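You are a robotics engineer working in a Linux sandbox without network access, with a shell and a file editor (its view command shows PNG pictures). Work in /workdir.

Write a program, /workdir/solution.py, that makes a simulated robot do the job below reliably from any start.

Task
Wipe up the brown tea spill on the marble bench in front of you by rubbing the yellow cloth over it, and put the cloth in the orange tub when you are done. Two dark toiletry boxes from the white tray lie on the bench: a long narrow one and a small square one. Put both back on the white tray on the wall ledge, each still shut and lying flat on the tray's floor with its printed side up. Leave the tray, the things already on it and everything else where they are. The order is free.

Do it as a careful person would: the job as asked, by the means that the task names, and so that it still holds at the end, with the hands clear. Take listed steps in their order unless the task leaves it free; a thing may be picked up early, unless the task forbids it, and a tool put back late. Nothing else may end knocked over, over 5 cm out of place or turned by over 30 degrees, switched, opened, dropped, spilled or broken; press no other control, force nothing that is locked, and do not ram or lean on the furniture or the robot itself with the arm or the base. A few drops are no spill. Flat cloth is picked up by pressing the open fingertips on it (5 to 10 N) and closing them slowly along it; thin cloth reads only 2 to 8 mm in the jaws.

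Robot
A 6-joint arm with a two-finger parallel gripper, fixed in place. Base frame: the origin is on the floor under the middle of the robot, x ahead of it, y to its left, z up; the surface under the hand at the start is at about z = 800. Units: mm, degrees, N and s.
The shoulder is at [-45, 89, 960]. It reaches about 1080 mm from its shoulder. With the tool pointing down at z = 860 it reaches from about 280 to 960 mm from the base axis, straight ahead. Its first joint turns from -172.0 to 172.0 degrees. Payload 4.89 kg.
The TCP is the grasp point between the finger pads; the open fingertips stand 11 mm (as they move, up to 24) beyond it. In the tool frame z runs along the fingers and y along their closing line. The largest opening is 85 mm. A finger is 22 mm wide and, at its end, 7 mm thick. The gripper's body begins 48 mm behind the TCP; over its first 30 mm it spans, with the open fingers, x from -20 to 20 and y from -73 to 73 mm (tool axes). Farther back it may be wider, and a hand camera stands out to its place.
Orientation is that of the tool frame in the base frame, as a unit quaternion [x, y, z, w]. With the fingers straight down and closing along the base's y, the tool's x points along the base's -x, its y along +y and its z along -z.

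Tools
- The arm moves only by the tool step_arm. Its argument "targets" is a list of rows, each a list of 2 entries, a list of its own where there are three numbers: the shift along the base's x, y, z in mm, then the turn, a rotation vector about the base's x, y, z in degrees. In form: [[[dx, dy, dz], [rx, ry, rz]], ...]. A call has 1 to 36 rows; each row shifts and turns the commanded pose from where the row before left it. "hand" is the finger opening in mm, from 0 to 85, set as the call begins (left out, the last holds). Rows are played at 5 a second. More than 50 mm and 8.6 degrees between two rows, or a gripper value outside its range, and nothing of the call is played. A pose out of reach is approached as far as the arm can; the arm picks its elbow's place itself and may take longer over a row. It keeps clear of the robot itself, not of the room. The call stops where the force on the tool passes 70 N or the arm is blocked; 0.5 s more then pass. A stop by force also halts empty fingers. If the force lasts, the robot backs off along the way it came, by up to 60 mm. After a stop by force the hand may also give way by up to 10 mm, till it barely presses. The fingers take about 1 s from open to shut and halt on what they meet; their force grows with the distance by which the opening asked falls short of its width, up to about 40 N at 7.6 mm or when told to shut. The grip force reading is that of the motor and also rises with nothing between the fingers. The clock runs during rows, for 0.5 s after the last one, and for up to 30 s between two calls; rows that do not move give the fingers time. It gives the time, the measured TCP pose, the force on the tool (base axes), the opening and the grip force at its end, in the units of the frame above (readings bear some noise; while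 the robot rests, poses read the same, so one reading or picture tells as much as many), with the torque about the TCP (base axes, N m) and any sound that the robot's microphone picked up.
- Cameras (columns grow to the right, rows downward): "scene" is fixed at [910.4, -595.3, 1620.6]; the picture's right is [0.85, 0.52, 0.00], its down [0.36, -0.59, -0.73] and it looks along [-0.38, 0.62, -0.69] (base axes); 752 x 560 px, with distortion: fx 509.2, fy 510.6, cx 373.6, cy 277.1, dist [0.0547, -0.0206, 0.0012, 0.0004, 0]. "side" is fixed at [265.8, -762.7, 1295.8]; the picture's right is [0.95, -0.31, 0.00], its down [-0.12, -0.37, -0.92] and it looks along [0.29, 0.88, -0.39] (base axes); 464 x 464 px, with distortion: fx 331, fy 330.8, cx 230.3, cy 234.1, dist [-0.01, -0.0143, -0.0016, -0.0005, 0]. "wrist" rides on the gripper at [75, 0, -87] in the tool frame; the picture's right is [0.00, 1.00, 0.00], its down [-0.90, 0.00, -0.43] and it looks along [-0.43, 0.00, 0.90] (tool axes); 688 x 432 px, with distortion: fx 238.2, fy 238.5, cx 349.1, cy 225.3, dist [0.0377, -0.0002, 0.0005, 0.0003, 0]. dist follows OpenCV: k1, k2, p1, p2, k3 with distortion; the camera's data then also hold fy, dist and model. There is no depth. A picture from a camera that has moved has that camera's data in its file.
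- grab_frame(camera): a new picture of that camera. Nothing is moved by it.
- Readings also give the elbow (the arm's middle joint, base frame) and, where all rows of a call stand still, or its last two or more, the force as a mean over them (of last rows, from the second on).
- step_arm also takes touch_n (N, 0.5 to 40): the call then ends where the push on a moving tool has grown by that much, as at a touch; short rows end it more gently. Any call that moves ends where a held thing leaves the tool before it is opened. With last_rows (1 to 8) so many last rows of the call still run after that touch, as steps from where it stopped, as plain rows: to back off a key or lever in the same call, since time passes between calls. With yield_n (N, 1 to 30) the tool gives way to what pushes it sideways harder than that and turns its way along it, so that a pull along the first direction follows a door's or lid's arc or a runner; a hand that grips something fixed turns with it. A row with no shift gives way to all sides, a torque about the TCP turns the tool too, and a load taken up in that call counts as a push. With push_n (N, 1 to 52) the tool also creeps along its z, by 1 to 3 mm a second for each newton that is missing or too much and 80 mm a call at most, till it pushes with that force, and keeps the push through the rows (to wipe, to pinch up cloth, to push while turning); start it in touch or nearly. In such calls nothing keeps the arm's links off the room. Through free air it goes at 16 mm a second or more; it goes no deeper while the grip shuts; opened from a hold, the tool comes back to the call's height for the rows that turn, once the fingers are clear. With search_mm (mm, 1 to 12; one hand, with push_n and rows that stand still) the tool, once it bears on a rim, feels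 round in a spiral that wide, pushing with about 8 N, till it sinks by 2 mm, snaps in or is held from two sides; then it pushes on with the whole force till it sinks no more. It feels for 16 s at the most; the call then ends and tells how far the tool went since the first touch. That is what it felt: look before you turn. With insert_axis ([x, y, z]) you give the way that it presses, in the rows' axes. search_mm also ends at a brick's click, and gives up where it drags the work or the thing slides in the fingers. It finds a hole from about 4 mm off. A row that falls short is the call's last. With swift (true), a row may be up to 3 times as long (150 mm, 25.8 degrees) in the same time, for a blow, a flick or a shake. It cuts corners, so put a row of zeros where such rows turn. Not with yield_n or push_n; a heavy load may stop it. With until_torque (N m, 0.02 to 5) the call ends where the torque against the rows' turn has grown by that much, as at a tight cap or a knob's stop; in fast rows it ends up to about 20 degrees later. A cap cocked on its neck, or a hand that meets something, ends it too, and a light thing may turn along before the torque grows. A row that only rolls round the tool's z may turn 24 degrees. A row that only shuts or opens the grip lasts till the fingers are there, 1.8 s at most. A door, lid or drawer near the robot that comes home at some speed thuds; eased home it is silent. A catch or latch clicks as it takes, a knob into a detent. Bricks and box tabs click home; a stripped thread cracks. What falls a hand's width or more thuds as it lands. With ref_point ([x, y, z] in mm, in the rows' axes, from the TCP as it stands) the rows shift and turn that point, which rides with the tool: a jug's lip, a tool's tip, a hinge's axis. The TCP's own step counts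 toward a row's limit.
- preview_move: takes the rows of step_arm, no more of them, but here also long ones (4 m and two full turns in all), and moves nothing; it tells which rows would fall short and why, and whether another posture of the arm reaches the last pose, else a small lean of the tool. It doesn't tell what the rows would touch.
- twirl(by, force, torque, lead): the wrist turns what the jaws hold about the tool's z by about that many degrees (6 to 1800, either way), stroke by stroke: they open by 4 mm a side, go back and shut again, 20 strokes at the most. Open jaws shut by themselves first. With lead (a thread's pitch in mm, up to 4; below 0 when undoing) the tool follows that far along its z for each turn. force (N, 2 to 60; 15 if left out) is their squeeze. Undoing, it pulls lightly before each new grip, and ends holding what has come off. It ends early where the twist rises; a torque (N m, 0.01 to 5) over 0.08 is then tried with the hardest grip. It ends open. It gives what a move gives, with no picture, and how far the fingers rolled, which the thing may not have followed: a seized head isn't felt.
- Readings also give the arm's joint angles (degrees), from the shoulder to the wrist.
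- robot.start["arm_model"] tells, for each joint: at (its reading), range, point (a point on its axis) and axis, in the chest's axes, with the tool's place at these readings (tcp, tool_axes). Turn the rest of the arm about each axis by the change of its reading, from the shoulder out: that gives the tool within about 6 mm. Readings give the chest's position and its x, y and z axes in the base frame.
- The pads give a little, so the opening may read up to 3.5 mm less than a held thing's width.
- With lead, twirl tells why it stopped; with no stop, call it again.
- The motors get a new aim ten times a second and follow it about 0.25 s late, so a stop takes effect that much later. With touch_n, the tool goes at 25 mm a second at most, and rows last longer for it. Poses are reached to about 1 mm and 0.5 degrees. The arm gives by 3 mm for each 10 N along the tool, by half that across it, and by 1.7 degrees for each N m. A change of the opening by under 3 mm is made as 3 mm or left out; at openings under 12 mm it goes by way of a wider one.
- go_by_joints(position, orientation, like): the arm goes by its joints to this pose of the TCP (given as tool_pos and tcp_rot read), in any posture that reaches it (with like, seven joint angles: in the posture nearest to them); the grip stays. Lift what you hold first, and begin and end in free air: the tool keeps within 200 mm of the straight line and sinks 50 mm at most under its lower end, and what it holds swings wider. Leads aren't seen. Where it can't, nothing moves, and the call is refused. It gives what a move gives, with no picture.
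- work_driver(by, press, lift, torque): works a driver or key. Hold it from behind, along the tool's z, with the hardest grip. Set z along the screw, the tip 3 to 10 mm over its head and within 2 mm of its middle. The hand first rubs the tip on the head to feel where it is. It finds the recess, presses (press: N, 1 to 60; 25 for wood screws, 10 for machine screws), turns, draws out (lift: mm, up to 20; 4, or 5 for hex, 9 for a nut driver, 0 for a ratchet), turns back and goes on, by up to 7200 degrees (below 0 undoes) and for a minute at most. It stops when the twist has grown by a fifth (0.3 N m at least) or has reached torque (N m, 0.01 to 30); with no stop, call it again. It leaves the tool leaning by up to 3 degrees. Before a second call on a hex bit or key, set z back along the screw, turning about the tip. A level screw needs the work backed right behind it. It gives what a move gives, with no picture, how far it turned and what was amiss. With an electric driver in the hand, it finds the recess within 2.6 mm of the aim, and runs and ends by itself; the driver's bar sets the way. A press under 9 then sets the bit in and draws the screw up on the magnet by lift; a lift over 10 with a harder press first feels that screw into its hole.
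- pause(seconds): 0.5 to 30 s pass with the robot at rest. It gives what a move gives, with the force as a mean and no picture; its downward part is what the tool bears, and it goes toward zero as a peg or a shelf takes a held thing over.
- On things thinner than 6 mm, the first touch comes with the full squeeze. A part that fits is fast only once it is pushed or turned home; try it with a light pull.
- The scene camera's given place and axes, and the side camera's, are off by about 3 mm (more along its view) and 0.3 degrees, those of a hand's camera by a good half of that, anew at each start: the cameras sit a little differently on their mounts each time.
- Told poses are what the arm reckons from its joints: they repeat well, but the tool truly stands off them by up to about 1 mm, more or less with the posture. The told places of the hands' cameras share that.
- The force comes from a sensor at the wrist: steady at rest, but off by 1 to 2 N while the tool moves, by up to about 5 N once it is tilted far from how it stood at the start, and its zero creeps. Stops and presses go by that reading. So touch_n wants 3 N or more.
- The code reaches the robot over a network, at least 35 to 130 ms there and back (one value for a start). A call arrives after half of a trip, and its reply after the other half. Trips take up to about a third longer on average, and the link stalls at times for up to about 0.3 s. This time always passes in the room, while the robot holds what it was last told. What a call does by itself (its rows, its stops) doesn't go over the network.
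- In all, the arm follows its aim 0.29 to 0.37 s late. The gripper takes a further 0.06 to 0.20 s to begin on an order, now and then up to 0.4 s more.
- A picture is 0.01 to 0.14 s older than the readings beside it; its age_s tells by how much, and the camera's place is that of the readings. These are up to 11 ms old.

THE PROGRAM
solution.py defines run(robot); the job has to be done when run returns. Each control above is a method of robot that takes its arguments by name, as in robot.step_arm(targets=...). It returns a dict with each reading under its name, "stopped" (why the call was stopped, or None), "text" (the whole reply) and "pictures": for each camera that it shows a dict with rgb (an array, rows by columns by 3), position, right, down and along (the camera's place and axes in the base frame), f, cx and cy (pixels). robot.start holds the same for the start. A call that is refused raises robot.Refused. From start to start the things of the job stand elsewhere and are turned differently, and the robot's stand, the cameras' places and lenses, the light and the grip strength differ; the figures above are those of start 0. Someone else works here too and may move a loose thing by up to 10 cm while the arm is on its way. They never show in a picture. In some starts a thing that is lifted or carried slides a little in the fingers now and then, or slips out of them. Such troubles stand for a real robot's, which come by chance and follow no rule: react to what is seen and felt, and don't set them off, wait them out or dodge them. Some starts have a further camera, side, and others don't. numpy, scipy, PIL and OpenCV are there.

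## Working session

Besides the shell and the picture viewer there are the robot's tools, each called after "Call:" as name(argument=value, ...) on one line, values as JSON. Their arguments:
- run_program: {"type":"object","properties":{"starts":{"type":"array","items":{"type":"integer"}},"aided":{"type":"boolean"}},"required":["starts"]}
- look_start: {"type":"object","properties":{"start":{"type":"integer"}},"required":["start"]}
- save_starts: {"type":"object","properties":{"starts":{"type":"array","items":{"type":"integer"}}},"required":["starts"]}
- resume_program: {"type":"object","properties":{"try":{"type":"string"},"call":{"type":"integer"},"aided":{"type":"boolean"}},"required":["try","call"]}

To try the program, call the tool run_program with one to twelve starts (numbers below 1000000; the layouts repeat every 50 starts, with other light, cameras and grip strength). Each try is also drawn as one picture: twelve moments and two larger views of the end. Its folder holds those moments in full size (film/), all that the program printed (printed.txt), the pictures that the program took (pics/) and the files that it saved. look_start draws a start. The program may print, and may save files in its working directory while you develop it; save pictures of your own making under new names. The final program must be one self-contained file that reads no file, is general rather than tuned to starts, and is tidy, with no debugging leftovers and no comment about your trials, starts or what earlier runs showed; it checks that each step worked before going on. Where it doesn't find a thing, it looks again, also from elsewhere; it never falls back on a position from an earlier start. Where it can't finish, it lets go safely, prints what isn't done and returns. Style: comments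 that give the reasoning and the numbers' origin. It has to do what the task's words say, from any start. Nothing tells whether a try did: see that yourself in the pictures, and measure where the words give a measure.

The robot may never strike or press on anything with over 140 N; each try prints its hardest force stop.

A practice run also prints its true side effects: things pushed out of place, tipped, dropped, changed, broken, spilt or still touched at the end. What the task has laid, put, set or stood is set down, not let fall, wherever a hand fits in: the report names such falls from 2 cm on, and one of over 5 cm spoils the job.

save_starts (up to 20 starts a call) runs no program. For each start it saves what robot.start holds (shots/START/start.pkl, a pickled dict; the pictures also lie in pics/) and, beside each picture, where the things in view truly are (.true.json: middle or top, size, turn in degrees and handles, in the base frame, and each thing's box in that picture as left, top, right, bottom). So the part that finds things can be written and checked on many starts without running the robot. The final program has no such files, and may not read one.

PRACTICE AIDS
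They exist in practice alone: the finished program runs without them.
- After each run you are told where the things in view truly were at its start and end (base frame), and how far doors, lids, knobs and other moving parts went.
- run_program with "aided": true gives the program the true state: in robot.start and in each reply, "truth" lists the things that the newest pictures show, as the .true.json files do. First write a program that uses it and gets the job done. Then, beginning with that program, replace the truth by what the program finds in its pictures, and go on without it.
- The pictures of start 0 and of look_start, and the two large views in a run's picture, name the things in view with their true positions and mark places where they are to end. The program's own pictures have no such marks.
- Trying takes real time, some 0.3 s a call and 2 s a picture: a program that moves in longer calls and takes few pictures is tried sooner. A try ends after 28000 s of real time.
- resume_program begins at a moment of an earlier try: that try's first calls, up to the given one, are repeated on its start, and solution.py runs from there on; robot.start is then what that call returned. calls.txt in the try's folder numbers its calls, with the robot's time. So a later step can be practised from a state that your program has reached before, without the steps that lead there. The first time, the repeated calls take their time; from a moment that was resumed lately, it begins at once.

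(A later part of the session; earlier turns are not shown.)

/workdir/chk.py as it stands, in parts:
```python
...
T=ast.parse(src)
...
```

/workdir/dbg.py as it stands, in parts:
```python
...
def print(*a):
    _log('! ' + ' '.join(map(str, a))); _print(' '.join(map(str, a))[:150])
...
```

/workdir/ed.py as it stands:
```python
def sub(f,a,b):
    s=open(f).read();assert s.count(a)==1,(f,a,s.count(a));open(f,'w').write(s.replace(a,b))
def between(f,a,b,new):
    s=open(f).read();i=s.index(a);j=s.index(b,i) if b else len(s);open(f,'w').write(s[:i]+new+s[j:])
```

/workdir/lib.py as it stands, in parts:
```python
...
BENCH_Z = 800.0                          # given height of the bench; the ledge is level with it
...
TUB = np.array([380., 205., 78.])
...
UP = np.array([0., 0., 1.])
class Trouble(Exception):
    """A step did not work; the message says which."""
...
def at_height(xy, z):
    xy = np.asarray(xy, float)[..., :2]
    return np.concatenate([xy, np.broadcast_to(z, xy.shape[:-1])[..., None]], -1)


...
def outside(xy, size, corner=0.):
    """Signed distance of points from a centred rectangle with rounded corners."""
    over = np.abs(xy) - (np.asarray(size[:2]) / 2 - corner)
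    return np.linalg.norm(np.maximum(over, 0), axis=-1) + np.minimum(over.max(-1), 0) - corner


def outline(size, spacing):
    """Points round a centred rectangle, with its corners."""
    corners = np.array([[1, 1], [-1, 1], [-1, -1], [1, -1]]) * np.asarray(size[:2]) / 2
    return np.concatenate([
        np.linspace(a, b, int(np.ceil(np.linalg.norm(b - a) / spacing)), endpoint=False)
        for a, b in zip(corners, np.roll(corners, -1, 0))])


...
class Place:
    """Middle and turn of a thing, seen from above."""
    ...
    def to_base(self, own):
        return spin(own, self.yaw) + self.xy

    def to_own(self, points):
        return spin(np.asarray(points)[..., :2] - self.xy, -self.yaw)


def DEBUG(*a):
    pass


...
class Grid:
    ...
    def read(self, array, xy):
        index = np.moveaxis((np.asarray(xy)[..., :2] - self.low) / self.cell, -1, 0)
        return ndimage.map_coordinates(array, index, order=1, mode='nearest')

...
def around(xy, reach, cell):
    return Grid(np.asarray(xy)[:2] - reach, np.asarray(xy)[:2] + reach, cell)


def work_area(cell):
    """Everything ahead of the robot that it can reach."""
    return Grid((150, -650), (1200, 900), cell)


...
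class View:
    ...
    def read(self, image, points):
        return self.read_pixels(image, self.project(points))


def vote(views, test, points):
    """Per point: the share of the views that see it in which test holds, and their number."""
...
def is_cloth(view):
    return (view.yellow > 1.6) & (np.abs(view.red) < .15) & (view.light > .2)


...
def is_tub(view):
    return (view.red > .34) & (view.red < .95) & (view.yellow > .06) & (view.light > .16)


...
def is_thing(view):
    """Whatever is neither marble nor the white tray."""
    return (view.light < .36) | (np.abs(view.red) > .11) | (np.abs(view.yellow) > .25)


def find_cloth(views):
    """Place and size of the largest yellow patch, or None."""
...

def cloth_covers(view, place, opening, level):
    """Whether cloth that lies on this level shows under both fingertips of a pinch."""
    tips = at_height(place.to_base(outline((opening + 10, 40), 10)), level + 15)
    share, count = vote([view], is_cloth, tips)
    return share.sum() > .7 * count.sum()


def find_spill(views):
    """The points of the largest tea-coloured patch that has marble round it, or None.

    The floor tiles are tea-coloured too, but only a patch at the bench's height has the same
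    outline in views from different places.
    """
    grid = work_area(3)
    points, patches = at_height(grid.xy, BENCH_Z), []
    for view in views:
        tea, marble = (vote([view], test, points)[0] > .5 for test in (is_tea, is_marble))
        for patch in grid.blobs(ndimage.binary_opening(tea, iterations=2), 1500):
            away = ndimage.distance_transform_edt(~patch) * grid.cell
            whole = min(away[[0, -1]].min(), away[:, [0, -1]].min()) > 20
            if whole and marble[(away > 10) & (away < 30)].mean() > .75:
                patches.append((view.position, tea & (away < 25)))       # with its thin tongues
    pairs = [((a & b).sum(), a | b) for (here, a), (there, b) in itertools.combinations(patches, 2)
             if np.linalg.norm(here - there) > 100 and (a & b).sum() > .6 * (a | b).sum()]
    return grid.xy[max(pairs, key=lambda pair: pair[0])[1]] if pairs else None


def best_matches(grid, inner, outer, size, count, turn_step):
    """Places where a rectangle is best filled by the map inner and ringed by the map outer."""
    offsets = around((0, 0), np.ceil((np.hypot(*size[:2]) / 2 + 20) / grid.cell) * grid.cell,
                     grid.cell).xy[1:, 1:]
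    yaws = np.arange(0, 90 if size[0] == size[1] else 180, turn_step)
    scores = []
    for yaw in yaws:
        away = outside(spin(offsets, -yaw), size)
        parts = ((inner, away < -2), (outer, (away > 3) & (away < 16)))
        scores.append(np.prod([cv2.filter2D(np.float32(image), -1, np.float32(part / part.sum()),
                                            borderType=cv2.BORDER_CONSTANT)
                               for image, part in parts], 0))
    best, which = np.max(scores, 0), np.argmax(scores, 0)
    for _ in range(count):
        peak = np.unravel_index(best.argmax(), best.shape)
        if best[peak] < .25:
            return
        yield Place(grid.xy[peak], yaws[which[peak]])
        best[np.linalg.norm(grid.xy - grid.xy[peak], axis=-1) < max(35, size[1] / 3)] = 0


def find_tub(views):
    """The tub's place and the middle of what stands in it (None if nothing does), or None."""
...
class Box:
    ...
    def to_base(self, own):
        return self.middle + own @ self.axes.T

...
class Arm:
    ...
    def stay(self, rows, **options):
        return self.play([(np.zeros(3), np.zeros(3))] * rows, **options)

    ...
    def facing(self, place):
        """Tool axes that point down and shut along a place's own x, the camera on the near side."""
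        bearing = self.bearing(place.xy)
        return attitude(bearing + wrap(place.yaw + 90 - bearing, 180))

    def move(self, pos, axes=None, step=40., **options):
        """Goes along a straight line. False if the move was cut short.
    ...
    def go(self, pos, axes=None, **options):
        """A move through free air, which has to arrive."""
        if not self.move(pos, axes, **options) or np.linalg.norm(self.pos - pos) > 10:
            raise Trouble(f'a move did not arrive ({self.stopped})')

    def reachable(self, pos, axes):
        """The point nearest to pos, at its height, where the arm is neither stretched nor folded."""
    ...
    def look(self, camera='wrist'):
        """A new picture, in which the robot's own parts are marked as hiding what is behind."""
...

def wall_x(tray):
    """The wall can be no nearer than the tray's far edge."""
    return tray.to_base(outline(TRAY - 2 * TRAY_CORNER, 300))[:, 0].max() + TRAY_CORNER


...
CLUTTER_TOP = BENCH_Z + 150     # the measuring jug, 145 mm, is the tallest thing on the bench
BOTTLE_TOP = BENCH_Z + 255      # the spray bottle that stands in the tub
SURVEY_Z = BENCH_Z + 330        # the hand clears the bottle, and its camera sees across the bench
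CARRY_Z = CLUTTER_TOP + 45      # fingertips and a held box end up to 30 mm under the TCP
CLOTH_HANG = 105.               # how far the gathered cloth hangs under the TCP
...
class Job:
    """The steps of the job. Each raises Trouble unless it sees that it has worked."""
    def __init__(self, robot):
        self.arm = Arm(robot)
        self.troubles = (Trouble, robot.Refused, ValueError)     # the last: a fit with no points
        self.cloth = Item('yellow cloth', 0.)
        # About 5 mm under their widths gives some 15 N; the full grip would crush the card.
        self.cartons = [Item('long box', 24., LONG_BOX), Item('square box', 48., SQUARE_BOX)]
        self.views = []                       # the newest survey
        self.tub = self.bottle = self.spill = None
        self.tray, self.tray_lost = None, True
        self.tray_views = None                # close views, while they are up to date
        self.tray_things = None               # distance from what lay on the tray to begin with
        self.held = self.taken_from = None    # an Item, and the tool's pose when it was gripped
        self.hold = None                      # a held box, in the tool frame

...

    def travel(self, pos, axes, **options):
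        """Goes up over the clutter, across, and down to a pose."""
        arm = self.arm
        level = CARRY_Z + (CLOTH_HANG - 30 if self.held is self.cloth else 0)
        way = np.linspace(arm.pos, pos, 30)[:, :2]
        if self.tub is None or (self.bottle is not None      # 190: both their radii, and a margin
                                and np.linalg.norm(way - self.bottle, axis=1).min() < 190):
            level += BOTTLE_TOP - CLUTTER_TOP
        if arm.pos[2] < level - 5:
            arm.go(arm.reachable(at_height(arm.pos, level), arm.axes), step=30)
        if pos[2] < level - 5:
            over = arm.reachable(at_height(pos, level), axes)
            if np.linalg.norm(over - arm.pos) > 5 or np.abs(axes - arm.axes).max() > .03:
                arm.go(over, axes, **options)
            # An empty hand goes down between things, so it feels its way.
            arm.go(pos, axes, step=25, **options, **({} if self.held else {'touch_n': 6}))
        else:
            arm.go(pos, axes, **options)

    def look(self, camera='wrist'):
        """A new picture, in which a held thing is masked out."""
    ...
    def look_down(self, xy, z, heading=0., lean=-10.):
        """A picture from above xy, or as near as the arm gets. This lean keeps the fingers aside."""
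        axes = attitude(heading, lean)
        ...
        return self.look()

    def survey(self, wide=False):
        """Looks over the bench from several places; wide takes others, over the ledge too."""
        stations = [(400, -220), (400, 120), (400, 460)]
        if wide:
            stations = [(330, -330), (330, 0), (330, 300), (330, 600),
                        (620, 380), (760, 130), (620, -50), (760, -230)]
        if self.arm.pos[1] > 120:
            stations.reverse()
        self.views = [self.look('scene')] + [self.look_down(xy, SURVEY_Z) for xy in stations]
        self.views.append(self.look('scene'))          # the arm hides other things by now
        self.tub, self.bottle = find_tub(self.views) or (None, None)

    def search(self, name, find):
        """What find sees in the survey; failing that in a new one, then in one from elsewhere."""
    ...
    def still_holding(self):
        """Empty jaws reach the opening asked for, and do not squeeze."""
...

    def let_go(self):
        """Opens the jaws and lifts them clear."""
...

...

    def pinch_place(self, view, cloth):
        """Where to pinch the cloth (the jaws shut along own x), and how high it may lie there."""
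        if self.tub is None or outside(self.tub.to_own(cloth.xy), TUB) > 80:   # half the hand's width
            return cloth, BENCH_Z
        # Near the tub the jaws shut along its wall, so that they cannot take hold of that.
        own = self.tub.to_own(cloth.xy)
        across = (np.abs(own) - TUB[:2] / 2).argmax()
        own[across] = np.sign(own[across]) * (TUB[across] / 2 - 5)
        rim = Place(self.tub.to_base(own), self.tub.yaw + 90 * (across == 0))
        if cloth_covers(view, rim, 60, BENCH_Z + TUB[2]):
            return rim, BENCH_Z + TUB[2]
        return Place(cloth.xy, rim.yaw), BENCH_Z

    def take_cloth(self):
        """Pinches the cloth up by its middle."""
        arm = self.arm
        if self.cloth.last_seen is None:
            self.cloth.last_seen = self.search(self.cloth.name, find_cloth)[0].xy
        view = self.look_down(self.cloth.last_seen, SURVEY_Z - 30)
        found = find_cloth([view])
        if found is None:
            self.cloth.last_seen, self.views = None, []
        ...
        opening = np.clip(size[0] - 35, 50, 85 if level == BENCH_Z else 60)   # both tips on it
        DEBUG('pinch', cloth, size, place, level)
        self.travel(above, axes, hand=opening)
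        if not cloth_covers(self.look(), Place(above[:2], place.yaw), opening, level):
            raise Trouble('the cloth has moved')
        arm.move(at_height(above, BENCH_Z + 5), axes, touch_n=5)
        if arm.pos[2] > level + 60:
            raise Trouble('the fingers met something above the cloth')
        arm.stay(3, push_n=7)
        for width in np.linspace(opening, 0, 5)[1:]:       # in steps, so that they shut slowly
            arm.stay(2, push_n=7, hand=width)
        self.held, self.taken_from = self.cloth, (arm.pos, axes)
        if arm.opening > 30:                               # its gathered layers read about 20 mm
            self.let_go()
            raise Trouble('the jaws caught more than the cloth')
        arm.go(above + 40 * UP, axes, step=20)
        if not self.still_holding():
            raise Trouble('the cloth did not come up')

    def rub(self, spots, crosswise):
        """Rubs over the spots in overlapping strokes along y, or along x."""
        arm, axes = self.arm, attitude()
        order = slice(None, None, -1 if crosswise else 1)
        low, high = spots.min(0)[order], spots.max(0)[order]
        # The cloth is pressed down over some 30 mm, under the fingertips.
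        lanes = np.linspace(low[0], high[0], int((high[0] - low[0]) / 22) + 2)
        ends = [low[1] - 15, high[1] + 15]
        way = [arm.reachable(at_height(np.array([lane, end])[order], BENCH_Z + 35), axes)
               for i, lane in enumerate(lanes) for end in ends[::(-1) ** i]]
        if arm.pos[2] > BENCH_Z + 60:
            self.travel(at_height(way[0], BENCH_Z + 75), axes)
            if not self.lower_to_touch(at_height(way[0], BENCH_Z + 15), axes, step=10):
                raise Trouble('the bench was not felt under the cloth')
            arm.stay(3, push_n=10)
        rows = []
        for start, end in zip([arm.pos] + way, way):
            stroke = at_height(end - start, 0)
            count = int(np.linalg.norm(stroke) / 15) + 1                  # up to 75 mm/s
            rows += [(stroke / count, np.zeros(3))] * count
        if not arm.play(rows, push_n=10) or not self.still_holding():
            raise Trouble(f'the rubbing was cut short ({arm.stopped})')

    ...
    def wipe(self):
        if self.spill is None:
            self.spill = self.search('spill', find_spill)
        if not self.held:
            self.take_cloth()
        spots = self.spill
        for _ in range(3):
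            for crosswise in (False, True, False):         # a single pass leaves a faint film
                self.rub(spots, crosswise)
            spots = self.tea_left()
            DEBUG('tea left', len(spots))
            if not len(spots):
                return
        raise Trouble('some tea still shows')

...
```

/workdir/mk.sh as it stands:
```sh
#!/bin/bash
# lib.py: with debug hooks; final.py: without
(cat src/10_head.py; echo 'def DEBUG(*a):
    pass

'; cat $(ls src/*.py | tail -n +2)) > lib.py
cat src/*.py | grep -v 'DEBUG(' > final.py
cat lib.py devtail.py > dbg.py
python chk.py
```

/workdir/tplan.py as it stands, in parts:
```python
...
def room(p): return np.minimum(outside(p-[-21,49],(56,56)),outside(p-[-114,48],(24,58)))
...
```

View /workdir/runs/014_start54/film.png

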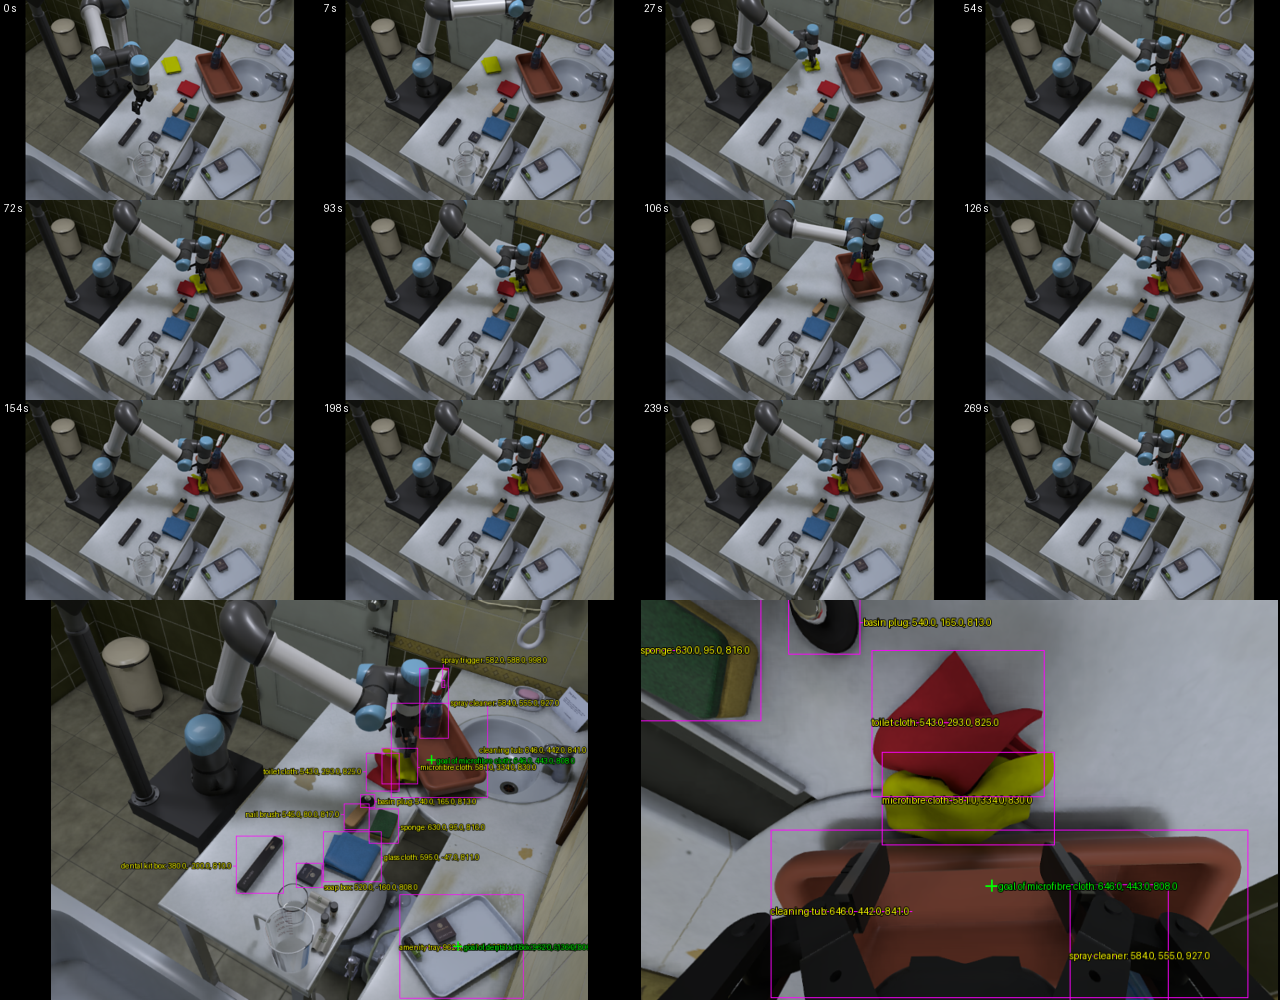

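```bash
cd /workdir && for s in 51 54; do echo == $s; grep -E "^(!|# (pinch|cloth))|'hand': 0.0|touch_n': [35]" runs/014_start$s/log.txt | head -22 | sed -E 's/Place.xy=//g; s/(yaw=-?[0-9]+)\.[0-9]+/\1/g' | cut -c1-110; done
```

```text
== 51
# pinch ([323.2, 453.2]), yaw=135) [144.2 113.1] ([323.2, 453.2]), yaw=135) 800.0
3 {'touch_n': 5.0} -> 22.1 [323.3, 453.4, 824.5] [0.2, -0.1, 3.4] w85.4 f0.2 b118 stopped in row 3: the force 
2 {'push_n': 7.0, 'hand': 0.0} -> 31.5 [322.7, 454.1, 835.8] [0.6, 0.4, 7.1] w20.7 f20.1 b118  
6 {'hand': 0.0} -> 43.3 [592.5, 394.1, 1175.1] [0.8, 0.2, -0.4] w0.0 f16.8 b59  
! DROP at [592.1 394.1]
# cloth in tub 6496 10032
# pinch ([592.6, 412.2]), yaw=125) [191.1 112.1] ([580.3, 401.1]), yaw=132) 878.0
4 {'touch_n': 5.0} -> 58.7 [580.1, 399.6, 906.7] [-0.9, -1.7, 3.2] w60.5 f0.5 b91 stopped in row 2: the force 
2 {'push_n': 7.0, 'hand': 0.0} -> 66.5 [580.4, 400.4, 910.9] [-1.0, -1.1, 7.2] w13.3 f20.8 b90  
3 {'touch_n': 3.0} -> 79.1 [682.4, 434.3, 855.6] [-0.3, 0.3, 2.0] w12.9 f20.2 b72 stopped in row 3: the force 
# cloth in tub 10016 10016
! True
# pinch ([693.1, 439.1]), yaw=180) [144. 132.] ([693.1, 439.1]), yaw=132) 800.0
2 {'touch_n': 5.0} -> 103.0 [693.6, 439.0, 827.5] [-0.1, 0.4, 3.4] w85.4 f0.4 b70 stopped in row 2: the force 
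2 {'push_n': 7.0, 'hand': 0.0} -> 111.5 [693.6, 438.9, 839.0] [1.2, -0.5, 8.7] w24.2 f20.1 b70  
6 {'hand': 0.0} -> 123.7 [525.8, 317.1, 1175.0] [0.4, 0.0, 0.3] w0.0 f11.2 b77  
! DROP at [526.9 317. ]
# cloth in tub 0 14224
# pinch ([506.3, 319.6]), yaw=154) [176.3 155.4] ([506.3, 319.6]), yaw=154) 800.0
3 {'touch_n': 5.0} -> 138.6 [506.9, 320.0, 830.2] [0.4, 0.7, 3.0] w85.4 f1.4 b114 stopped in row 3: the force 
2 {'push_n': 7.0, 'hand': 0.0} -> 146.0 [507.8, 320.3, 839.3] [1.5, -0.8, 7.4] w30.4 f17.7 b113  
! stow: the jaws caught more than the cloth
== 54
# pinch ([322.5, 400. ]), yaw=135) [144.2 110.3] ([322.5, 400. ]), yaw=135) 800.0
3 {'touch_n': 5.0} -> 20.2 [322.9, 400.7, 824.3] [-0.2, 0.1, 3.2] w85.7 f0.7 b126 stopped in row 3: the force 
2 {'push_n': 7.0, 'hand': 0.0} -> 30.1 [322.8, 401.0, 835.8] [-1.9, 0.7, 8.1] w19.3 f25.7 b125  
6 {'hand': 0.0} -> 42.0 [597.9, 335.0, 1174.9] [-0.5, -0.2, -0.4] w0.0 f19.6 b64  
! DROP at [597.9 335.8]
# cloth in tub 0 7136
# pinch ([562.7, 324.7]), yaw=135) [152.7  67.9] ([562.7, 324.7]), yaw=132) 800.0
2 {'touch_n': 5.0} -> 57.4 [563.8, 324.7, 835.5] [-0.2, 0.3, 4.1] w85.7 f1.3 b105 stopped in row 2: the force 
2 {'push_n': 7.0, 'hand': 0.0} -> 65.6 [563.7, 324.7, 843.8] [0.7, 0.3, 7.8] w30.8 f20.8 b105  
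! stow: the jaws caught more than the cloth
# cloth in tub 0 7168
# pinch ([565.7, 326.1]), yaw=135) [147.1  70.7] ([565.7, 326.1]), yaw=132) 800.0
2 {'touch_n': 5.0} -> 89.1 [566.1, 326.2, 833.9] [-0.1, 0.0, 3.6] w85.7 f0.9 b105 stopped in row 2: the force 
2 {'push_n': 7.0, 'hand': 0.0} -> 97.8 [566.0, 326.3, 842.8] [0.5, 0.3, 7.4] w29.2 f24.4 b104  
3 {'touch_n': 3.0} -> 109.5 [687.2, 399.5, 912.5] [0.0, 0.3, -0.7] w28.4 f21.7 b72 stopped in row 1: the force
! stow: something is in the way in the tub
# cloth in tub 0 5824
# pinch ([570.7, 329.9]), yaw=135) [147.1  73.5] ([570.7, 329.9]), yaw=132) 800.0
! stow: the cloth has moved
# cloth in tub 0 5744
# pinch ([570.3, 329.5]), yaw=135) [144.2  70.7] ([570.3, 329.5]), yaw=132) 800.0
! stow: the cloth has moved
```

```bash
cd /workdir && python - <<'EOF'
from ed import *
f='src/50_job.py'
between(f,'        arm.stay(3, push_n=7)\n','        arm.go(above + 40','''        self.pinch(opening)
''')
sub(f,'    def take_cloth(self):','''    def pinch(self, opening):
        """Gathers a fold under the pressed fingertips; the cloth's own layers read about 20 mm."""
        arm = self.arm
        arm.stay(3, push_n=7)
        for width in np.linspace(opening, 0, 5)[1:]:       # in steps, so that they shut slowly
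            arm.stay(2, push_n=7, hand=width)
        self.held, self.taken_from = self.cloth, (arm.pos, arm.axes)
        for thickest in (26, 20, 20, 20):
            if arm.opening < thickest:
                return
            # What lay under the cloth is inside the fold, and does not reach its top.
            arm.stay(2, hand=arm.opening + 12)
            arm.move(arm.pos + 8 * UP)
            arm.stay(3, hand=0)
        self.let_go()
        raise Trouble('the jaws caught more than the cloth')

    def take_cloth(self):''')
sub(f,'''            self.take_cloth()
        for _ in range(3):
            # The half''','''            self.take_cloth()
        if outside(self.tub.to_own(arm.pos), TUB) > 150:       # the wet cloth is kept off things
            stop = at_height(bare_way(self.views, arm.pos[:2], self.tub.xy), SURVEY_Z)
            self.travel(arm.reachable(stop, arm.axes), arm.axes)
        for _ in range(3):
            # The half''')
sub('src/25_find.py','def best_matches(','''def bare_way(views, start, end):
    """The point by way of which the cloth passes over the fewest things on its way to the tub."""
    def is_other(view):
        return is_thing(view) & ~is_cloth(view) & ~is_tub(view)

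    grid = work_area(10)
    things = vote(views, is_other, at_height(grid.xy, BENCH_Z + 15))[0] ** 2
    toll = ndimage.gaussian_filter(things, 4) + .1         # 4 cells: half of the hanging cloth
    stops = around((start + end) / 2, 250, 25).xy.reshape(-1, 2)
    cost = sum(grid.read(toll, np.linspace(xy, stops, 30)).mean(0)
               * np.linalg.norm(stops - xy, axis=1) for xy in (start, end))
    return stops[cost.argmin()]


def best_matches(''')
EOF
./mk.sh; python - <<'EOF'
from dev import *
from lib import *
import glob
for R in sorted(glob.glob('runs/010_*')):
    vs,_=survey(R); sp=find_spill(vs).mean(0); t=find_tub(vs)[0]
    print(R, sp.round(), t.xy, (bare_way(vs, sp+(75,70), t.xy)-sp+(320,205)).round())
EOF
(cat dbg.py stress.py; echo 'SEED=0;KINDS="clothat";SPOTS=[((265,-55),30),((200,-140),20),((190,0),20)]') > solution.py
```

```text
lines 1331 long [345, 449, 460, 709, 724, 938, 942, 1002, 1085, 1159, 1214, 1295]
runs/010_start20 [319. 298.] [645 595] [396. 413.]
runs/010_start22 [367. 250.] [695 535] [421. 432.]
runs/010_start23 [366. 246.] [685 530] [417. 432.]
runs/010_start25 [369. 148.] [705 445] [400. 414.]
runs/010_start26 [370. 247.] [690 525] [418. 429.]
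runs/010_start27 [370. 148.] [690 425] [418. 429.]
runs/010_start28 [318. 199.] [645 490] [421. 436.]
runs/010_start29 [321. 247.] [645 530] [420. 432.]
```

Call:
run_program(starts=[51,54])

```text
start 51: the program ran to its end; ended at 690 s after 415 calls; force stops 0; side effects: yellow cloth was laid on the spill, not wiped over it; picture: runs/015_start51/film.png
truly, at the start (base frame, mm): microfibre cloth middle [325.0, 452.0, 811.0], its own corners [[240.0, 482.0, 803.0], [247.0, 464.0, 806.0], [234.0, 453.0, 804.0], [242.0, 478.0, 821.0]], 30% lying open; cleaning tub middle [644.0, 491.0, 841.0], turned -47.0 degrees; soap box middle [520.0, -110.0, 808.0], turned -90.0 degrees; amenity tray middle [903.0, 95.0, 808.0], turned 73.0 degrees; dental kit box middle [380.0, -150.0, 810.0], turned -90.0 degrees; spray trigger middle [583.0, 637.0, 998.0], turned to -0.0 degrees (shut 0.0, open 20.0); spray cleaner middle [584.0, 605.0, 927.0], turned 90.0 degrees; toilet cloth middle [523.0, 309.0, 812.0], its own corners [[476.0, 366.0, 803.0], [471.0, 357.0, 808.0], [455.0, 349.0, 810.0], [474.0, 366.0, 820.0]], 28% lying open; basin plug middle [540.0, 215.0, 813.0], turned -90.0 degrees
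truly, at the end (base frame, mm): microfibre cloth middle [516.0, 339.0, 828.0], its own corners [[575.0, 429.0, 821.0], [482.0, 422.0, 808.0], [445.0, 407.0, 815.0], [546.0, 410.0, 853.0]], 37% lying open; cleaning tub middle [644.0, 491.0, 841.0], turned -47.0 degrees; soap box middle [520.0, -110.0, 808.0], turned -90.0 degrees; amenity tray middle [903.0, 95.0, 808.0], turned 73.0 degrees; dental kit box middle [380.0, -150.0, 810.0], turned -90.0 degrees; toilet cloth middle [519.0, 351.0, 811.0], its own corners [[477.0, 411.0, 804.0], [467.0, 398.0, 808.0], [448.0, 381.0, 805.0], [460.0, 390.0, 816.0]], 31% lying open; basin plug middle [540.0, 215.0, 813.0], turned -90.0 degrees; nail brush middle [545.0, 130.0, 817.0], turned -96.0 degrees; sponge middle [630.0, 145.0, 816.0]; spray cleaner middle [584.0, 605.0, 927.0], turned 90.0 degrees; spray trigger middle [582.0, 637.0, 998.0], turned to -0.0 degrees (shut 0.0, open 20.0); glass cloth middle [595.0, 3.0, 811.0], its own corners [[534.0, 64.0, 803.0], [530.0, 53.0, 808.0], [516.0, 44.0, 811.0], [537.0, 65.0, 818.0]], 28% lying open; shower cap box middle [849.0, 90.0, 811.0], turned 68.0 degrees; shower cap box flap middle [839.0, 65.0, 811.0], turned to 0.0 degrees (shut 0.0, open 88.0)
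truly, parts that move: spray trigger turns from 0 (shut) to 20 (open) degrees: -0 at the start, -0 to -0 on the way, -0 at the end; dental kit box flap turns from 0 (shut) to 88 (open) degrees: 0 at the start, 0 to 0 on the way, 0 at the end; soap box flap turns from 0 (shut) to 88 (open) degrees: 0 at the start, 0 to 0 on the way, 0 at the end; shower cap box flap turns from 0 (shut) to 88 (open) degrees: 0 at the start, 0 to 0 on the way, 0 at the end; basin tap lever turns from 0 (shut) to 25 (open) degrees: -0 at the start, -0 to -0 on the way, -0 at the end; tap collar turns from -45 (shut) to 45 (open) degrees: -0 at the start, -0 to -0 on the way, -0 at the end
True
stow: the jaws caught more than the cloth
stow: the jaws caught more than the cloth
stow: the jaws caught more than the cloth
stow: the jaws caught more than the cloth
stow: the jaws caught more than the cloth
stow: the jaws caught more than the cloth
False
take: the jaws caught more than the cloth
take: the jaws caught more than the cloth
take: the jaws caught more than the cloth
take: the jaws caught more than the cloth
take: the jaws caught more than the cloth
take: the jaws caught more than the cloth

start 54: the program ran to its end; ended at 314 s after 167 calls; force stops 0; side effects: yellow cloth was laid on the spill, not wiped over it; picture: runs/015_start54/film.png
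truly, at the start (base frame, mm): microfibre cloth middle [325.0, 402.0, 811.0], its own corners [[240.0, 432.0, 803.0], [247.0, 414.0, 806.0], [234.0, 403.0, 804.0], [242.0, 428.0, 821.0]], 30% lying open; cleaning tub middle [644.0, 441.0, 841.0], turned -47.0 degrees; soap box middle [520.0, -160.0, 808.0], turned -90.0 degrees; amenity tray middle [962.0, -136.0, 808.0], turned 60.0 degrees; dental kit box middle [380.0, -200.0, 810.0], turned -90.0 degrees; tumbler middle [545.0, -280.0, 846.0], turned -90.0 degrees; lid middle [640.0, -230.0, 849.0], turned -90.0 degrees; lid middle [635.0, -270.0, 849.0], turned -90.0 degrees; soap wrapper middle [584.0, -219.0, 807.0], its own corners [[555.0, -194.0, 800.0], [554.0, -243.0, 800.0], [614.0, -244.0, 800.0], [615.0, -196.0, 800.0]], 70% lying open; bath gel miniature middle [640.0, -230.0, 827.0], turned -90.0 degrees; measuring jug middle [576.0, -380.0, 873.0], turned 180.0 degrees; lotion miniature middle [635.0, -270.0, 827.0], turned -90.0 degrees; glass cloth middle [595.0, -47.0, 811.0], its own corners [[534.0, 14.0, 803.0], [530.0, 3.0, 808.0], [516.0, -6.0, 811.0], [537.0, 15.0, 818.0]], 28% lying open; soap wrapper middle [652.0, -311.0, 807.0], its own corners [[630.0, -343.0, 800.0], [679.0, -339.0, 800.0], [673.0, -279.0, 800.0], [625.0, -283.0, 800.0]], 69% lying open; nail brush middle [545.0, 80.0, 817.0], turned -96.0 degrees; sponge middle [630.0, 95.0, 816.0]
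truly, at the end (base frame, mm): microfibre cloth middle [697.0, 394.0, 841.0], its own corners [[689.0, 491.0, 820.0], [693.0, 388.0, 848.0], [692.0, 392.0, 812.0], [617.0, 404.0, 814.0]], 31% lying open; cleaning tub middle [646.0, 441.0, 841.0], turned -46.0 degrees; soap box middle [520.0, -160.0, 808.0], turned -90.0 degrees; amenity tray middle [962.0, -136.0, 808.0], turned 60.0 degrees; dental kit box middle [380.0, -200.0, 810.0], turned -90.0 degrees; spray trigger middle [583.0, 585.0, 998.0], turned to -0.0 degrees (shut 0.0, open 20.0); toilet cloth middle [661.0, 354.0, 830.0], its own corners [[639.0, 418.0, 810.0], [626.0, 407.0, 815.0], [617.0, 405.0, 807.0], [595.0, 389.0, 852.0]], 17% lying open; spray cleaner middle [584.0, 553.0, 928.0], turned 91.0 degrees; basin plug middle [540.0, 165.0, 813.0], turned -90.0 degrees; basin tap lever middle [1008.0, 572.0, 911.0], turned to -0.0 degrees (shut 0.0, open 25.0); sponge middle [630.0, 95.0, 816.0]; tap collar middle [1016.0, 572.0, 897.0], turned to -0.0 degrees (shut -45.0, open 45.0); nail brush middle [545.0, 80.0, 817.0], turned -96.0 degrees
truly, parts that move: dental kit box flap turns from 0 (shut) to 88 (open) degrees: 0 at the start, 0 to 0 on the way, 0 at the end; soap box flap turns from 0 (shut) to 88 (open) degrees: 0 at the start, 0 to 0 on the way, 0 at the end; spray trigger turns from 0 (shut) to 20 (open) degrees: -0 at the start, -0 to -0 on the way, -0 at the end; basin tap lever turns from 0 (shut) to 25 (open) degrees: -0 at the start, -0 to -0 on the way, -0 at the end; tap collar turns from -45 (shut) to 45 (open) degrees: -0 at the start, -0 to -0 on the way, -0 at the end
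stow: the jaws caught more than the cloth
True
True
True
```

```bash
cd /workdir && for s in 51 54; do echo == $s; grep -E "^(!|# (pinch|cloth))|'hand': 0.0" runs/015_start$s/log.txt | head -32 | sed -E 's/Place.xy=//g; s/(yaw=-?[0-9]+)\.[0-9]+/\1/g; s/\.[0-9]\b//g' | cut -c1-90; done
```

```text
== 51
# pinch ([323, 453]), yaw=135) [144 113] ([323, 453]), yaw=135) 800
2 {'push_n': 7, 'hand': 0} -> 30 [323, 454, 836] [0, -0, 7] w20 f19 b118  
6 {'hand': 0} -> 42 [592, 393, 1174] [0, -0, -0] w0 f16 b58  
! DROP at [592 394]
# cloth in tub 6496 9888
# pinch ([593. , 414]), yaw=126) [188.  111] ([579, 402. ]), yaw=132) 878
2 {'push_n': 7, 'hand': 0} -> 66 [579, 402, 911] [-1, -1, 7] w13 f19 b90  
# cloth in tub 10112 10112
! True
# pinch ([696, 438]), yaw=0) [156. 132.] ([696, 438]), yaw=132) 800
2 {'push_n': 7, 'hand': 0} -> 112 [696, 438, 837] [1, -0, 7] w23 f20 b70  
6 {'hand': 0} -> 124 [527, 317, 1174] [-0, 0, 0] w0 f16 b77  
! DROP at [526 317. ]
# cloth in tub 0 13904
# pinch ([522, 318. ]), yaw=165) [167 162] ([522, 318. ]), yaw=165) 800
2 {'push_n': 7, 'hand': 0} -> 148 [522, 318, 841] [0, 0, 8] w32 f19 b112  
3 {'hand': 0} -> 153 [522, 317, 848] [0, 0, 2] w30 f20 b111  
3 {'hand': 0} -> 157 [521, 317, 855] [0, 0, 0] w29 f19 b111  
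3 {'hand': 0} -> 161 [522, 318, 862] [0, -0, -0] w28 f19 b111  
3 {'hand': 0} -> 166 [522, 318, 871] [0, 0, 0] w28 f19 b110  
! stow: the jaws caught more than the cloth
# cloth in tub 0 13984
# pinch ([523, 316]), yaw=82) [170.  164] ([523, 316]), yaw=82) 800
2 {'push_n': 7, 'hand': 0} -> 195 [524, 316, 845] [-0, 0, 8] w34 f19 b111  
3 {'hand': 0} -> 200 [523, 316, 851] [-0, 0, 2] w33 f20 b111  
3 {'hand': 0} -> 205 [523, 317, 859] [0, 0, 0] w32 f19 b110  
3 {'hand': 0} -> 209 [523, 317, 866] [0, -0, -0] w31 f20 b110  
3 {'hand': 0} -> 213 [523, 317, 874] [0, 0, -0] w31 f20 b110  
! stow: the jaws caught more than the cloth
# cloth in tub 0 14304
# pinch ([524, 323]), yaw=173) [170 161] ([524, 323]), yaw=173) 800
2 {'push_n': 7, 'hand': 0} -> 242 [525, 323, 841] [0, 0, 7] w33 f20 b111  
== 54
# pinch ([322, 399]), yaw=135) [141 110] ([322, 399]), yaw=135) 800
2 {'push_n': 7, 'hand': 0} -> 30 [323, 400, 835] [0, 0, 7] w19 f26 b125  
6 {'hand': 0} -> 41 [597, 336, 1174] [-0, 0, 0] w0 f19 b64  
! DROP at [598.  335]
# cloth in tub 0 7296
# pinch ([552, 332]), yaw=133) [159  72] ([552, 332]), yaw=132) 800
2 {'push_n': 7, 'hand': 0} -> 65 [552, 332, 844] [0, 0, 7] w26 f26 b106  
3 {'hand': 0} -> 70 [552, 332, 850] [-0, 0, 2] w23 f25 b105  
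3 {'hand': 0} -> 74 [552, 332, 857] [-0, 0, -0] w21 f26 b105  
3 {'hand': 0} -> 79 [552, 332, 865] [-0, 0, -0] w20 f26 b105  
3 {'hand': 0} -> 83 [553, 332, 873] [-0, 0, -0] w19 f26 b104  
! stow: the jaws caught more than the cloth
# cloth in tub 0 7552
# pinch ([551, 339]), yaw=135) [152  76] ([551, 339]), yaw=132) 800
2 {'push_n': 7, 'hand': 0} -> 115 [551, 339, 840] [-1, 0, 7] w22 f26 b105  
# cloth in tub 8416 8416
! True
# pinch ([711, 408]), yaw=135) [141 113] ([711, 408]), yaw=132) 800
2 {'push_n': 7, 'hand': 0} -> 163 [711, 409, 839] [-0, 0, 7] w24 f23 b70  
6 {'hand': 0} -> 175 [524, 273, 1174] [0, 0, -0] w0 f21 b81  
! DROP at [525 273]
# cloth in tub 0 12528
# pinch ([515. , 245]), yaw=153) [159 144] ([515. , 245]), yaw=153) 800
2 {'push_n': 7, 'hand': 0} -> 201 [515, 246, 831] [-1, 0, 7] w15 f25 b119  
# cloth in tub 9200 9200
! True
# pinch ([698, 407]), yaw=73) [161 114] ([698, 407]), yaw=132) 800
2 {'push_n': 7, 'hand': 0} -> 255 [699, 408, 836] [-0, 1, 8] w20 f26 b73  
6 {'hand': 0} -> 266 [517, 408, 1174] [0, 0, 0] w0 f19 b68  
! DROP at [516 408]
# cloth in tub 5584 9952
# pinch ([561, 411]), yaw=133) [216  89] ([551, 403]), yaw=132) 878
```

```bash
cd /workdir && python - <<'EOF'
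from ed import *
f='src/50_job.py'
between(f,'    def pinch_place','    def rub(','''    def plan_pinch(self, view, cloth, size):
        """Place (the jaws shut along its own x), level and opening that take only the cloth."""
        yaw = cloth.yaw
        if self.tub and outside(self.tub.to_own(cloth.xy), TUB) < 120:
            # Near the tub the jaws shut along its wall, so that they cannot take hold of that.
            own = self.tub.to_own(cloth.xy)
            across = (np.abs(own) - TUB[:2] / 2).argmax()
            own[across] = np.sign(own[across]) * (TUB[across] / 2 - 5)
            yaw = self.tub.yaw + 90 * (across == 0)
            on_rim = Place(self.tub.to_base(own), yaw), BENCH_Z + TUB[2], 60
            if cloth_covers(view, *on_rim):
                return on_rim
        spots = around((0, 0), 80, 8).xy.reshape(-1, 2)
        for spot, opening in itertools.product(sorted(spots, key=np.linalg.norm),
                                               (np.clip(size[0] - 35, 45, 85), 45)):
            place = Place(cloth.xy + spot, yaw)
            swept = place.to_base(outline((opening + 14, 22), 10))
            by_wall = self.tub and np.abs(outside(self.tub.to_own(swept), TUB)).min() < 15
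            if (self.room(swept).min() > 8 and not by_wall
                    and cloth_covers(view, place, BENCH_Z, opening, .85)):
                return place, BENCH_Z, opening
        raise Trouble('the cloth cannot be pinched without what lies under it')

    def take_cloth(self):
        """Pinches the cloth up, as near to its middle as may be."""
        arm = self.arm
        if self.cloth.last_seen is None:
            self.cloth.last_seen = self.search(self.cloth.name, find_cloth)[0].xy
        view = self.look_down(self.cloth.last_seen, SURVEY_Z - 30)
        found = find_cloth([view])
        if found is None:
            self.cloth.last_seen, self.views = None, []
            raise Trouble('the cloth is not where it was last seen')
        self.cloth.last_seen = found[0].xy
        place, level, opening = self.plan_pinch(view, *found)
        DEBUG('pinch', found, place, level, opening)
        axes = arm.facing(place)
        above = arm.reachable(at_height(place.xy, level + 85), axes)
        self.travel(above, axes, hand=opening)
        if not cloth_covers(self.look(), Place(above[:2], place.yaw), level, opening):
            raise Trouble('the cloth has moved')
        arm.move(at_height(above, BENCH_Z + 5), axes, touch_n=5)
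        if arm.pos[2] > level + 60:
            raise Trouble('the fingers met something above the cloth')
        arm.stay(3, push_n=7)
        for width in np.linspace(opening, 0, 5)[1:]:       # in steps, so that they shut slowly
            arm.stay(2, push_n=7, hand=width)
        self.held, self.taken_from = self.cloth, (arm.pos, axes)
        if arm.opening > 30:                               # its gathered layers read about 20 mm
            self.let_go()
            raise Trouble('the jaws caught more than the cloth')
        arm.go(above + 40 * UP, axes, step=20)
        if not self.still_holding():
            raise Trouble('the cloth did not come up')

''')
sub(f,'bare_way(self.views,','bare_way(self.room,')
sub(f,'''        self.tub, self.bottle = find_tub(self.views) or (None, None)
''','''        self.tub, self.bottle = find_tub(self.views) or (None, None)
        self.room = self.room or room_on_bench(self.views)
''')
sub(f,'''        self.tub = self.bottle = self.spill = None
''','''        self.room = None                      # distance from the other things on the bench
        self.tub = self.bottle = self.spill = None
''')
between('src/25_find.py','def bare_way','def best_matches(','''def room_on_bench(views):
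    """A function that gives the distance from all things but the cloth and the tub."""
    def is_other(view):
        return is_thing(view) & ~ndimage.binary_dilation(is_cloth(view) | is_tub(view), iterations=2)

    grid = work_area(4)
    share, _ = vote(views, is_other, at_height(grid.xy, BENCH_Z + 10))
    distance = ndimage.distance_transform_edt(~ndimage.binary_opening(share > .6, iterations=2))
    return lambda xy: grid.read(distance, xy) * grid.cell - 6      # what the trimming took off


''')
between('src/25_find.py','def cloth_covers','def find_spill(','''def cloth_covers(view, place, level, opening, least=.7):
    """Whether cloth that lies on this level shows under both fingertips of a pinch."""
    tips = at_height(place.to_base(outline((opening + 10, 40), 10)), level + 15)
    share, count = vote([view], is_cloth, tips)
    return share.sum() > least * count.sum()


''')
sub('src/40_plan.py','def wall_x(','''def bare_way(room, start, end):
    """The point by way of which a hanging cloth, 80 mm in radius, passes over the fewest things."""
    stops = around((start + end) / 2, 250, 25).xy.reshape(-1, 2)
    cost = sum((np.maximum(80 - room(np.linspace(xy, stops, 30)), 0).mean(0) + 20)
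               * np.linalg.norm(stops - xy, axis=1) for xy in (start, end))
    return stops[cost.argmin()]


def wall_x(''')
EOF
./mk.sh; python - <<'EOF'
from dev import *
from lib import *
import glob
class J: pass
for R in sorted(glob.glob('runs/010_*')+glob.glob('runs/007_*')):
    vs,_=survey(R); sp=find_spill(vs).mean(0); j=J(); j.tub=t=find_tub(vs)[0]; j.room=room_on_bench(vs)
    f=[f for f in sorted(glob.glob(R+'/pics/*.png')) if '/000_' not in f][5]; v=view(f); c=find_cloth([v]); p=Job.plan_pinch(j,v,*c)
    print(R, (bare_way(j.room, sp+(75,70), t.xy)-sp+(320,205)).round(), j.room(c[0].xy[None]).round(), p[0].xy-c[0].xy, p[1:])
EOF
(cat dbg.py stress.py; echo 'SEED=0;KINDS="clothat";SPOTS=[((265,-55),30),((200,-140),20),((150,-20),20)]') > solution.py
```

```text
lines 1335 long [290, 342, 446, 457, 706, 721, 944, 948, 1089, 1163, 1218, 1299]Traceback (most recent call last):
  File "<stdin>", line 7, in <module>
TypeError: Value after * must be an iterable, not NoneType
```

```bash
cd /workdir && ls runs/007_start11/pics | grep png | head -12 | tr '\n' ' '; python - <<'EOF'
from dev import *
from lib import *
import glob
class J: pass
for R in sorted(glob.glob('runs/010_*')+glob.glob('runs/013_*')+glob.glob('runs/007_*')):
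    vs,_=survey(R); sp=find_spill(vs).mean(0); j=J(); j.tub=t=find_tub(vs)[0]; j.room=room_on_bench(vs)
    for f in [f for f in sorted(glob.glob(R+'/pics/*.png')) if '/000_' not in f][5:]:
        v=view(f); c=find_cloth([v])
        if c and np.linalg.norm(v.position[:2]-c[0].xy)<30: break
    p=Job.plan_pinch(j,v,*c)
    print(R, (bare_way(j.room, sp+(75,70), t.xy)-sp+(320,205)).round(), j.room(c[0].xy[None]).round(), p[0].xy-c[0].xy, p[1], p[2])
EOF
```

```text
000_scene.png 000_side.png 000_wrist.png 001_scene.png 003_wrist.png 005_wrist.png 008_wrist.png 009_scene.png 012_wrist.png 014_wrist.png 017_wrist.png 019_wrist.png runs/007_start11 [344. 431.] [167.] [0. 0.] 800.0 85.0
runs/007_start12 [370. 435.] [160.] [0. 0.] 800.0 85.0
runs/007_start13 [416. 584.] [164.] [0. 0.] 800.0 85.0
runs/007_start14 [353. 444.] [165.] [0. 0.] 800.0 85.0
runs/007_start15 [344. 431.] [164.] [0. 0.] 800.0 85.0
runs/007_start16 [346. 433.] [166.] [0. 0.] 800.0 85.0
runs/007_start17 [342. 411.] [167.] [0. 0.] 800.0 85.0
runs/007_start18 [345. 433.] [164.] [0. 0.] 800.0 85.0
runs/010_start20 [371. 438.] [148.] [0. 0.] 800.0 85.0
runs/010_start22 [371. 432.] [173.] [0. 0.] 800.0 85.0
runs/010_start23 [342. 432.] [162.] [0. 0.] 800.0 85.0
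runs/010_start25 [350. 439.] [169.] [0. 0.] 800.0 85.0
runs/010_start26 [343. 429.] [165.] [0. 0.] 800.0 85.0
runs/010_start27 [343. 404.] [165.] [0. 0.] 800.0 85.0
runs/010_start28 [346. 436.] [165.] [0. 0.] 800.0 85.0
runs/010_start29 [345. 457.] [165.] [0. 0.] 800.0 85.0
runs/013_start51 [344. 452.] [163.] [0. 0.] 800.0 85.0
runs/013_start54 [347. 436.] [165.] [0. 0.] 800.0 85.0
runs/013_start57 [356. 446.] [166.] [0. 0.] 800.0 85.0
```

```bash
cd /workdir && python - <<'EOF'
from ed import *
sub('src/50_job.py','''            stop = at_height(bare_way(self.room, arm.pos[:2], self.tub.xy), SURVEY_Z)
            self.travel(arm.reachable(stop, arm.axes), arm.axes)
''','''            stop = bare_way(self.room, arm.pos[:2], self.tub.xy)
            self.travel(arm.reachable(at_height(stop, self.safe_height(stop)), arm.axes), arm.axes)
''')
between('src/50_job.py','    def travel(','        if arm.pos[2] < level - 5:','''    def safe_height(self, goal):
        """The height at which the hand and its load clear everything on the way to a goal."""
        level = CARRY_Z + (CLOTH_HANG - 30 if self.held is self.cloth else 0)
        way = np.linspace(self.arm.pos[:2], goal[:2], 30)
        if self.tub is None or (self.bottle is not None      # 190: both their radii, and a margin
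                                and np.linalg.norm(way - self.bottle, axis=1).min() < 190):
            level += BOTTLE_TOP - CLUTTER_TOP
        return level

    def travel(self, pos, axes, **options):
        """Goes up over the clutter, across, and down to a pose."""
        arm, level = self.arm, self.safe_height(pos)
''')
EOF
./mk.sh; python - <<'EOF'
from dev import *
from lib import *
vs,_=survey('runs/007_start13'); print(find_spill(vs).mean(0), find_tub(vs))
g=work_area(4); r=room_on_bench(vs)(g.xy)
vs,_=survey('runs/007_start12'); r2=room_on_bench(vs)(g.xy)
im=np.hstack([np.clip(q.T[::-1]*2+(q>0)*80,0,255).astype(np.uint8) for q in (r,r2)]); cv2.imwrite('v/a.png',im)
EOF
(cat dbg.py stress.py; echo 'SEED=0;KINDS="clothat";SPOTS=[((265,-55),30),((200,-140),20),((150,-20),20)]') > solution.py
```

```text
lines 1339 long [290, 342, 446, 457, 706, 721, 948, 952, 1093, 1167, 1222, 1303]
[322.29520295 196.79151292] (Place(xy=array([640, 485]), yaw=np.int64(132)), array([588.71853975, 573.13274555]))Traceback (most recent call last):
  File "<stdin>", line 6, in <module>
ValueError: operands could not be broadcast together with shapes (388,263) (263,388) 
```

View /workdir/v/a.png

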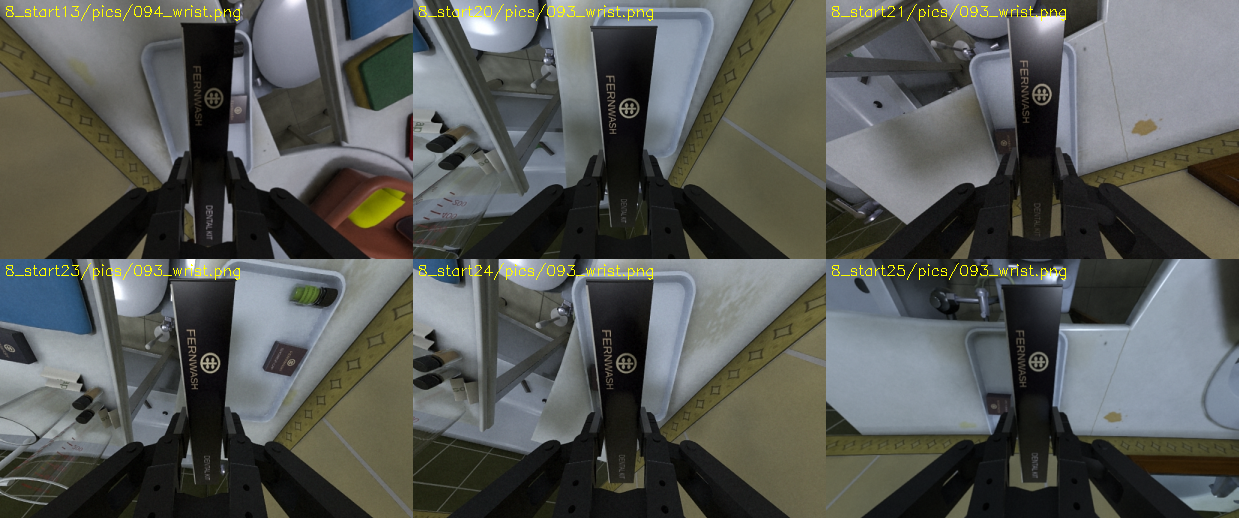

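```bash
cd /workdir && python - <<'EOF'
from dev import *
from lib import *
g=work_area(4); rs=[room_on_bench(survey(R)[0])(g.xy).T[::-1] for R in ('runs/007_start13','runs/007_start12','runs/010_start20')]
cv2.imwrite('v/a.png',np.hstack([np.clip(q*2+(q>0)*80,0,255).astype(np.uint8) for q in rs]))
EOF
```

```text
(no output)
```

View /workdir/v/a.png

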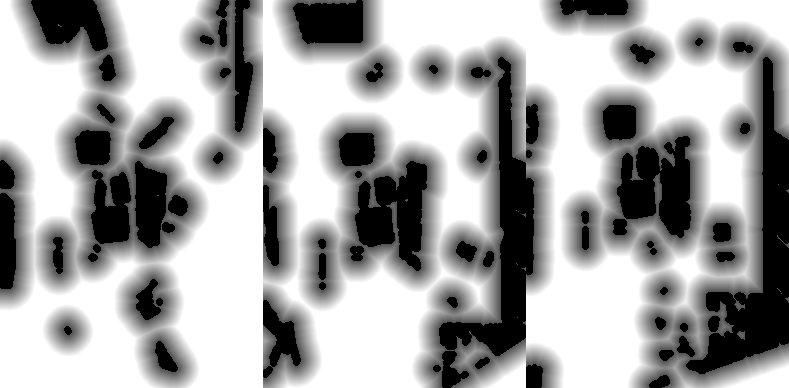

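```bash
cd /workdir && python - <<'EOF'
from ed import *
between('src/25_find.py','def room_on_bench','def best_matches(','''def room_on_bench(views, tub):
    """A function that gives the distance from all things but the cloth and the tub."""
    def is_other(view):
        ours = ndimage.binary_dilation(is_cloth(view) | is_tub(view), iterations=2)
        return is_thing(view) & ~ours

    grid = work_area(4)
    taken = vote(views, is_other, at_height(grid.xy, BENCH_Z + 10))[0] > .6
    if tub is not None:
        taken &= np.abs(outside(tub.to_own(grid.xy), TUB)) > 25    # the shadow under its rim
    distance = ndimage.distance_transform_edt(~ndimage.binary_opening(taken, iterations=2))
    return lambda xy: grid.read(distance, xy) * grid.cell - 6      # what the trimming took off


''')
sub('src/50_job.py','room_on_bench(self.views)','room_on_bench(self.views, self.tub)')
EOF
./mk.sh; python - <<'EOF'
from dev import *
from lib import *
vs,_=survey('runs/007_start13'); sp=find_spill(vs).mean(0); t=find_tub(vs)[0]; print(bare_way(room_on_bench(vs,t),sp+(75,70),t.xy))
EOF
(cat dbg.py stress.py; echo 'SEED=0;KINDS="clothat";SPOTS=[((265,-55),30),((200,-140),20),((150,-20),20)]') > solution.py
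```

```text
lines 1342 long [345, 449, 460, 709, 724, 951, 955, 1096, 1170, 1225, 1306]
[343.64760148 425.89575646]
```

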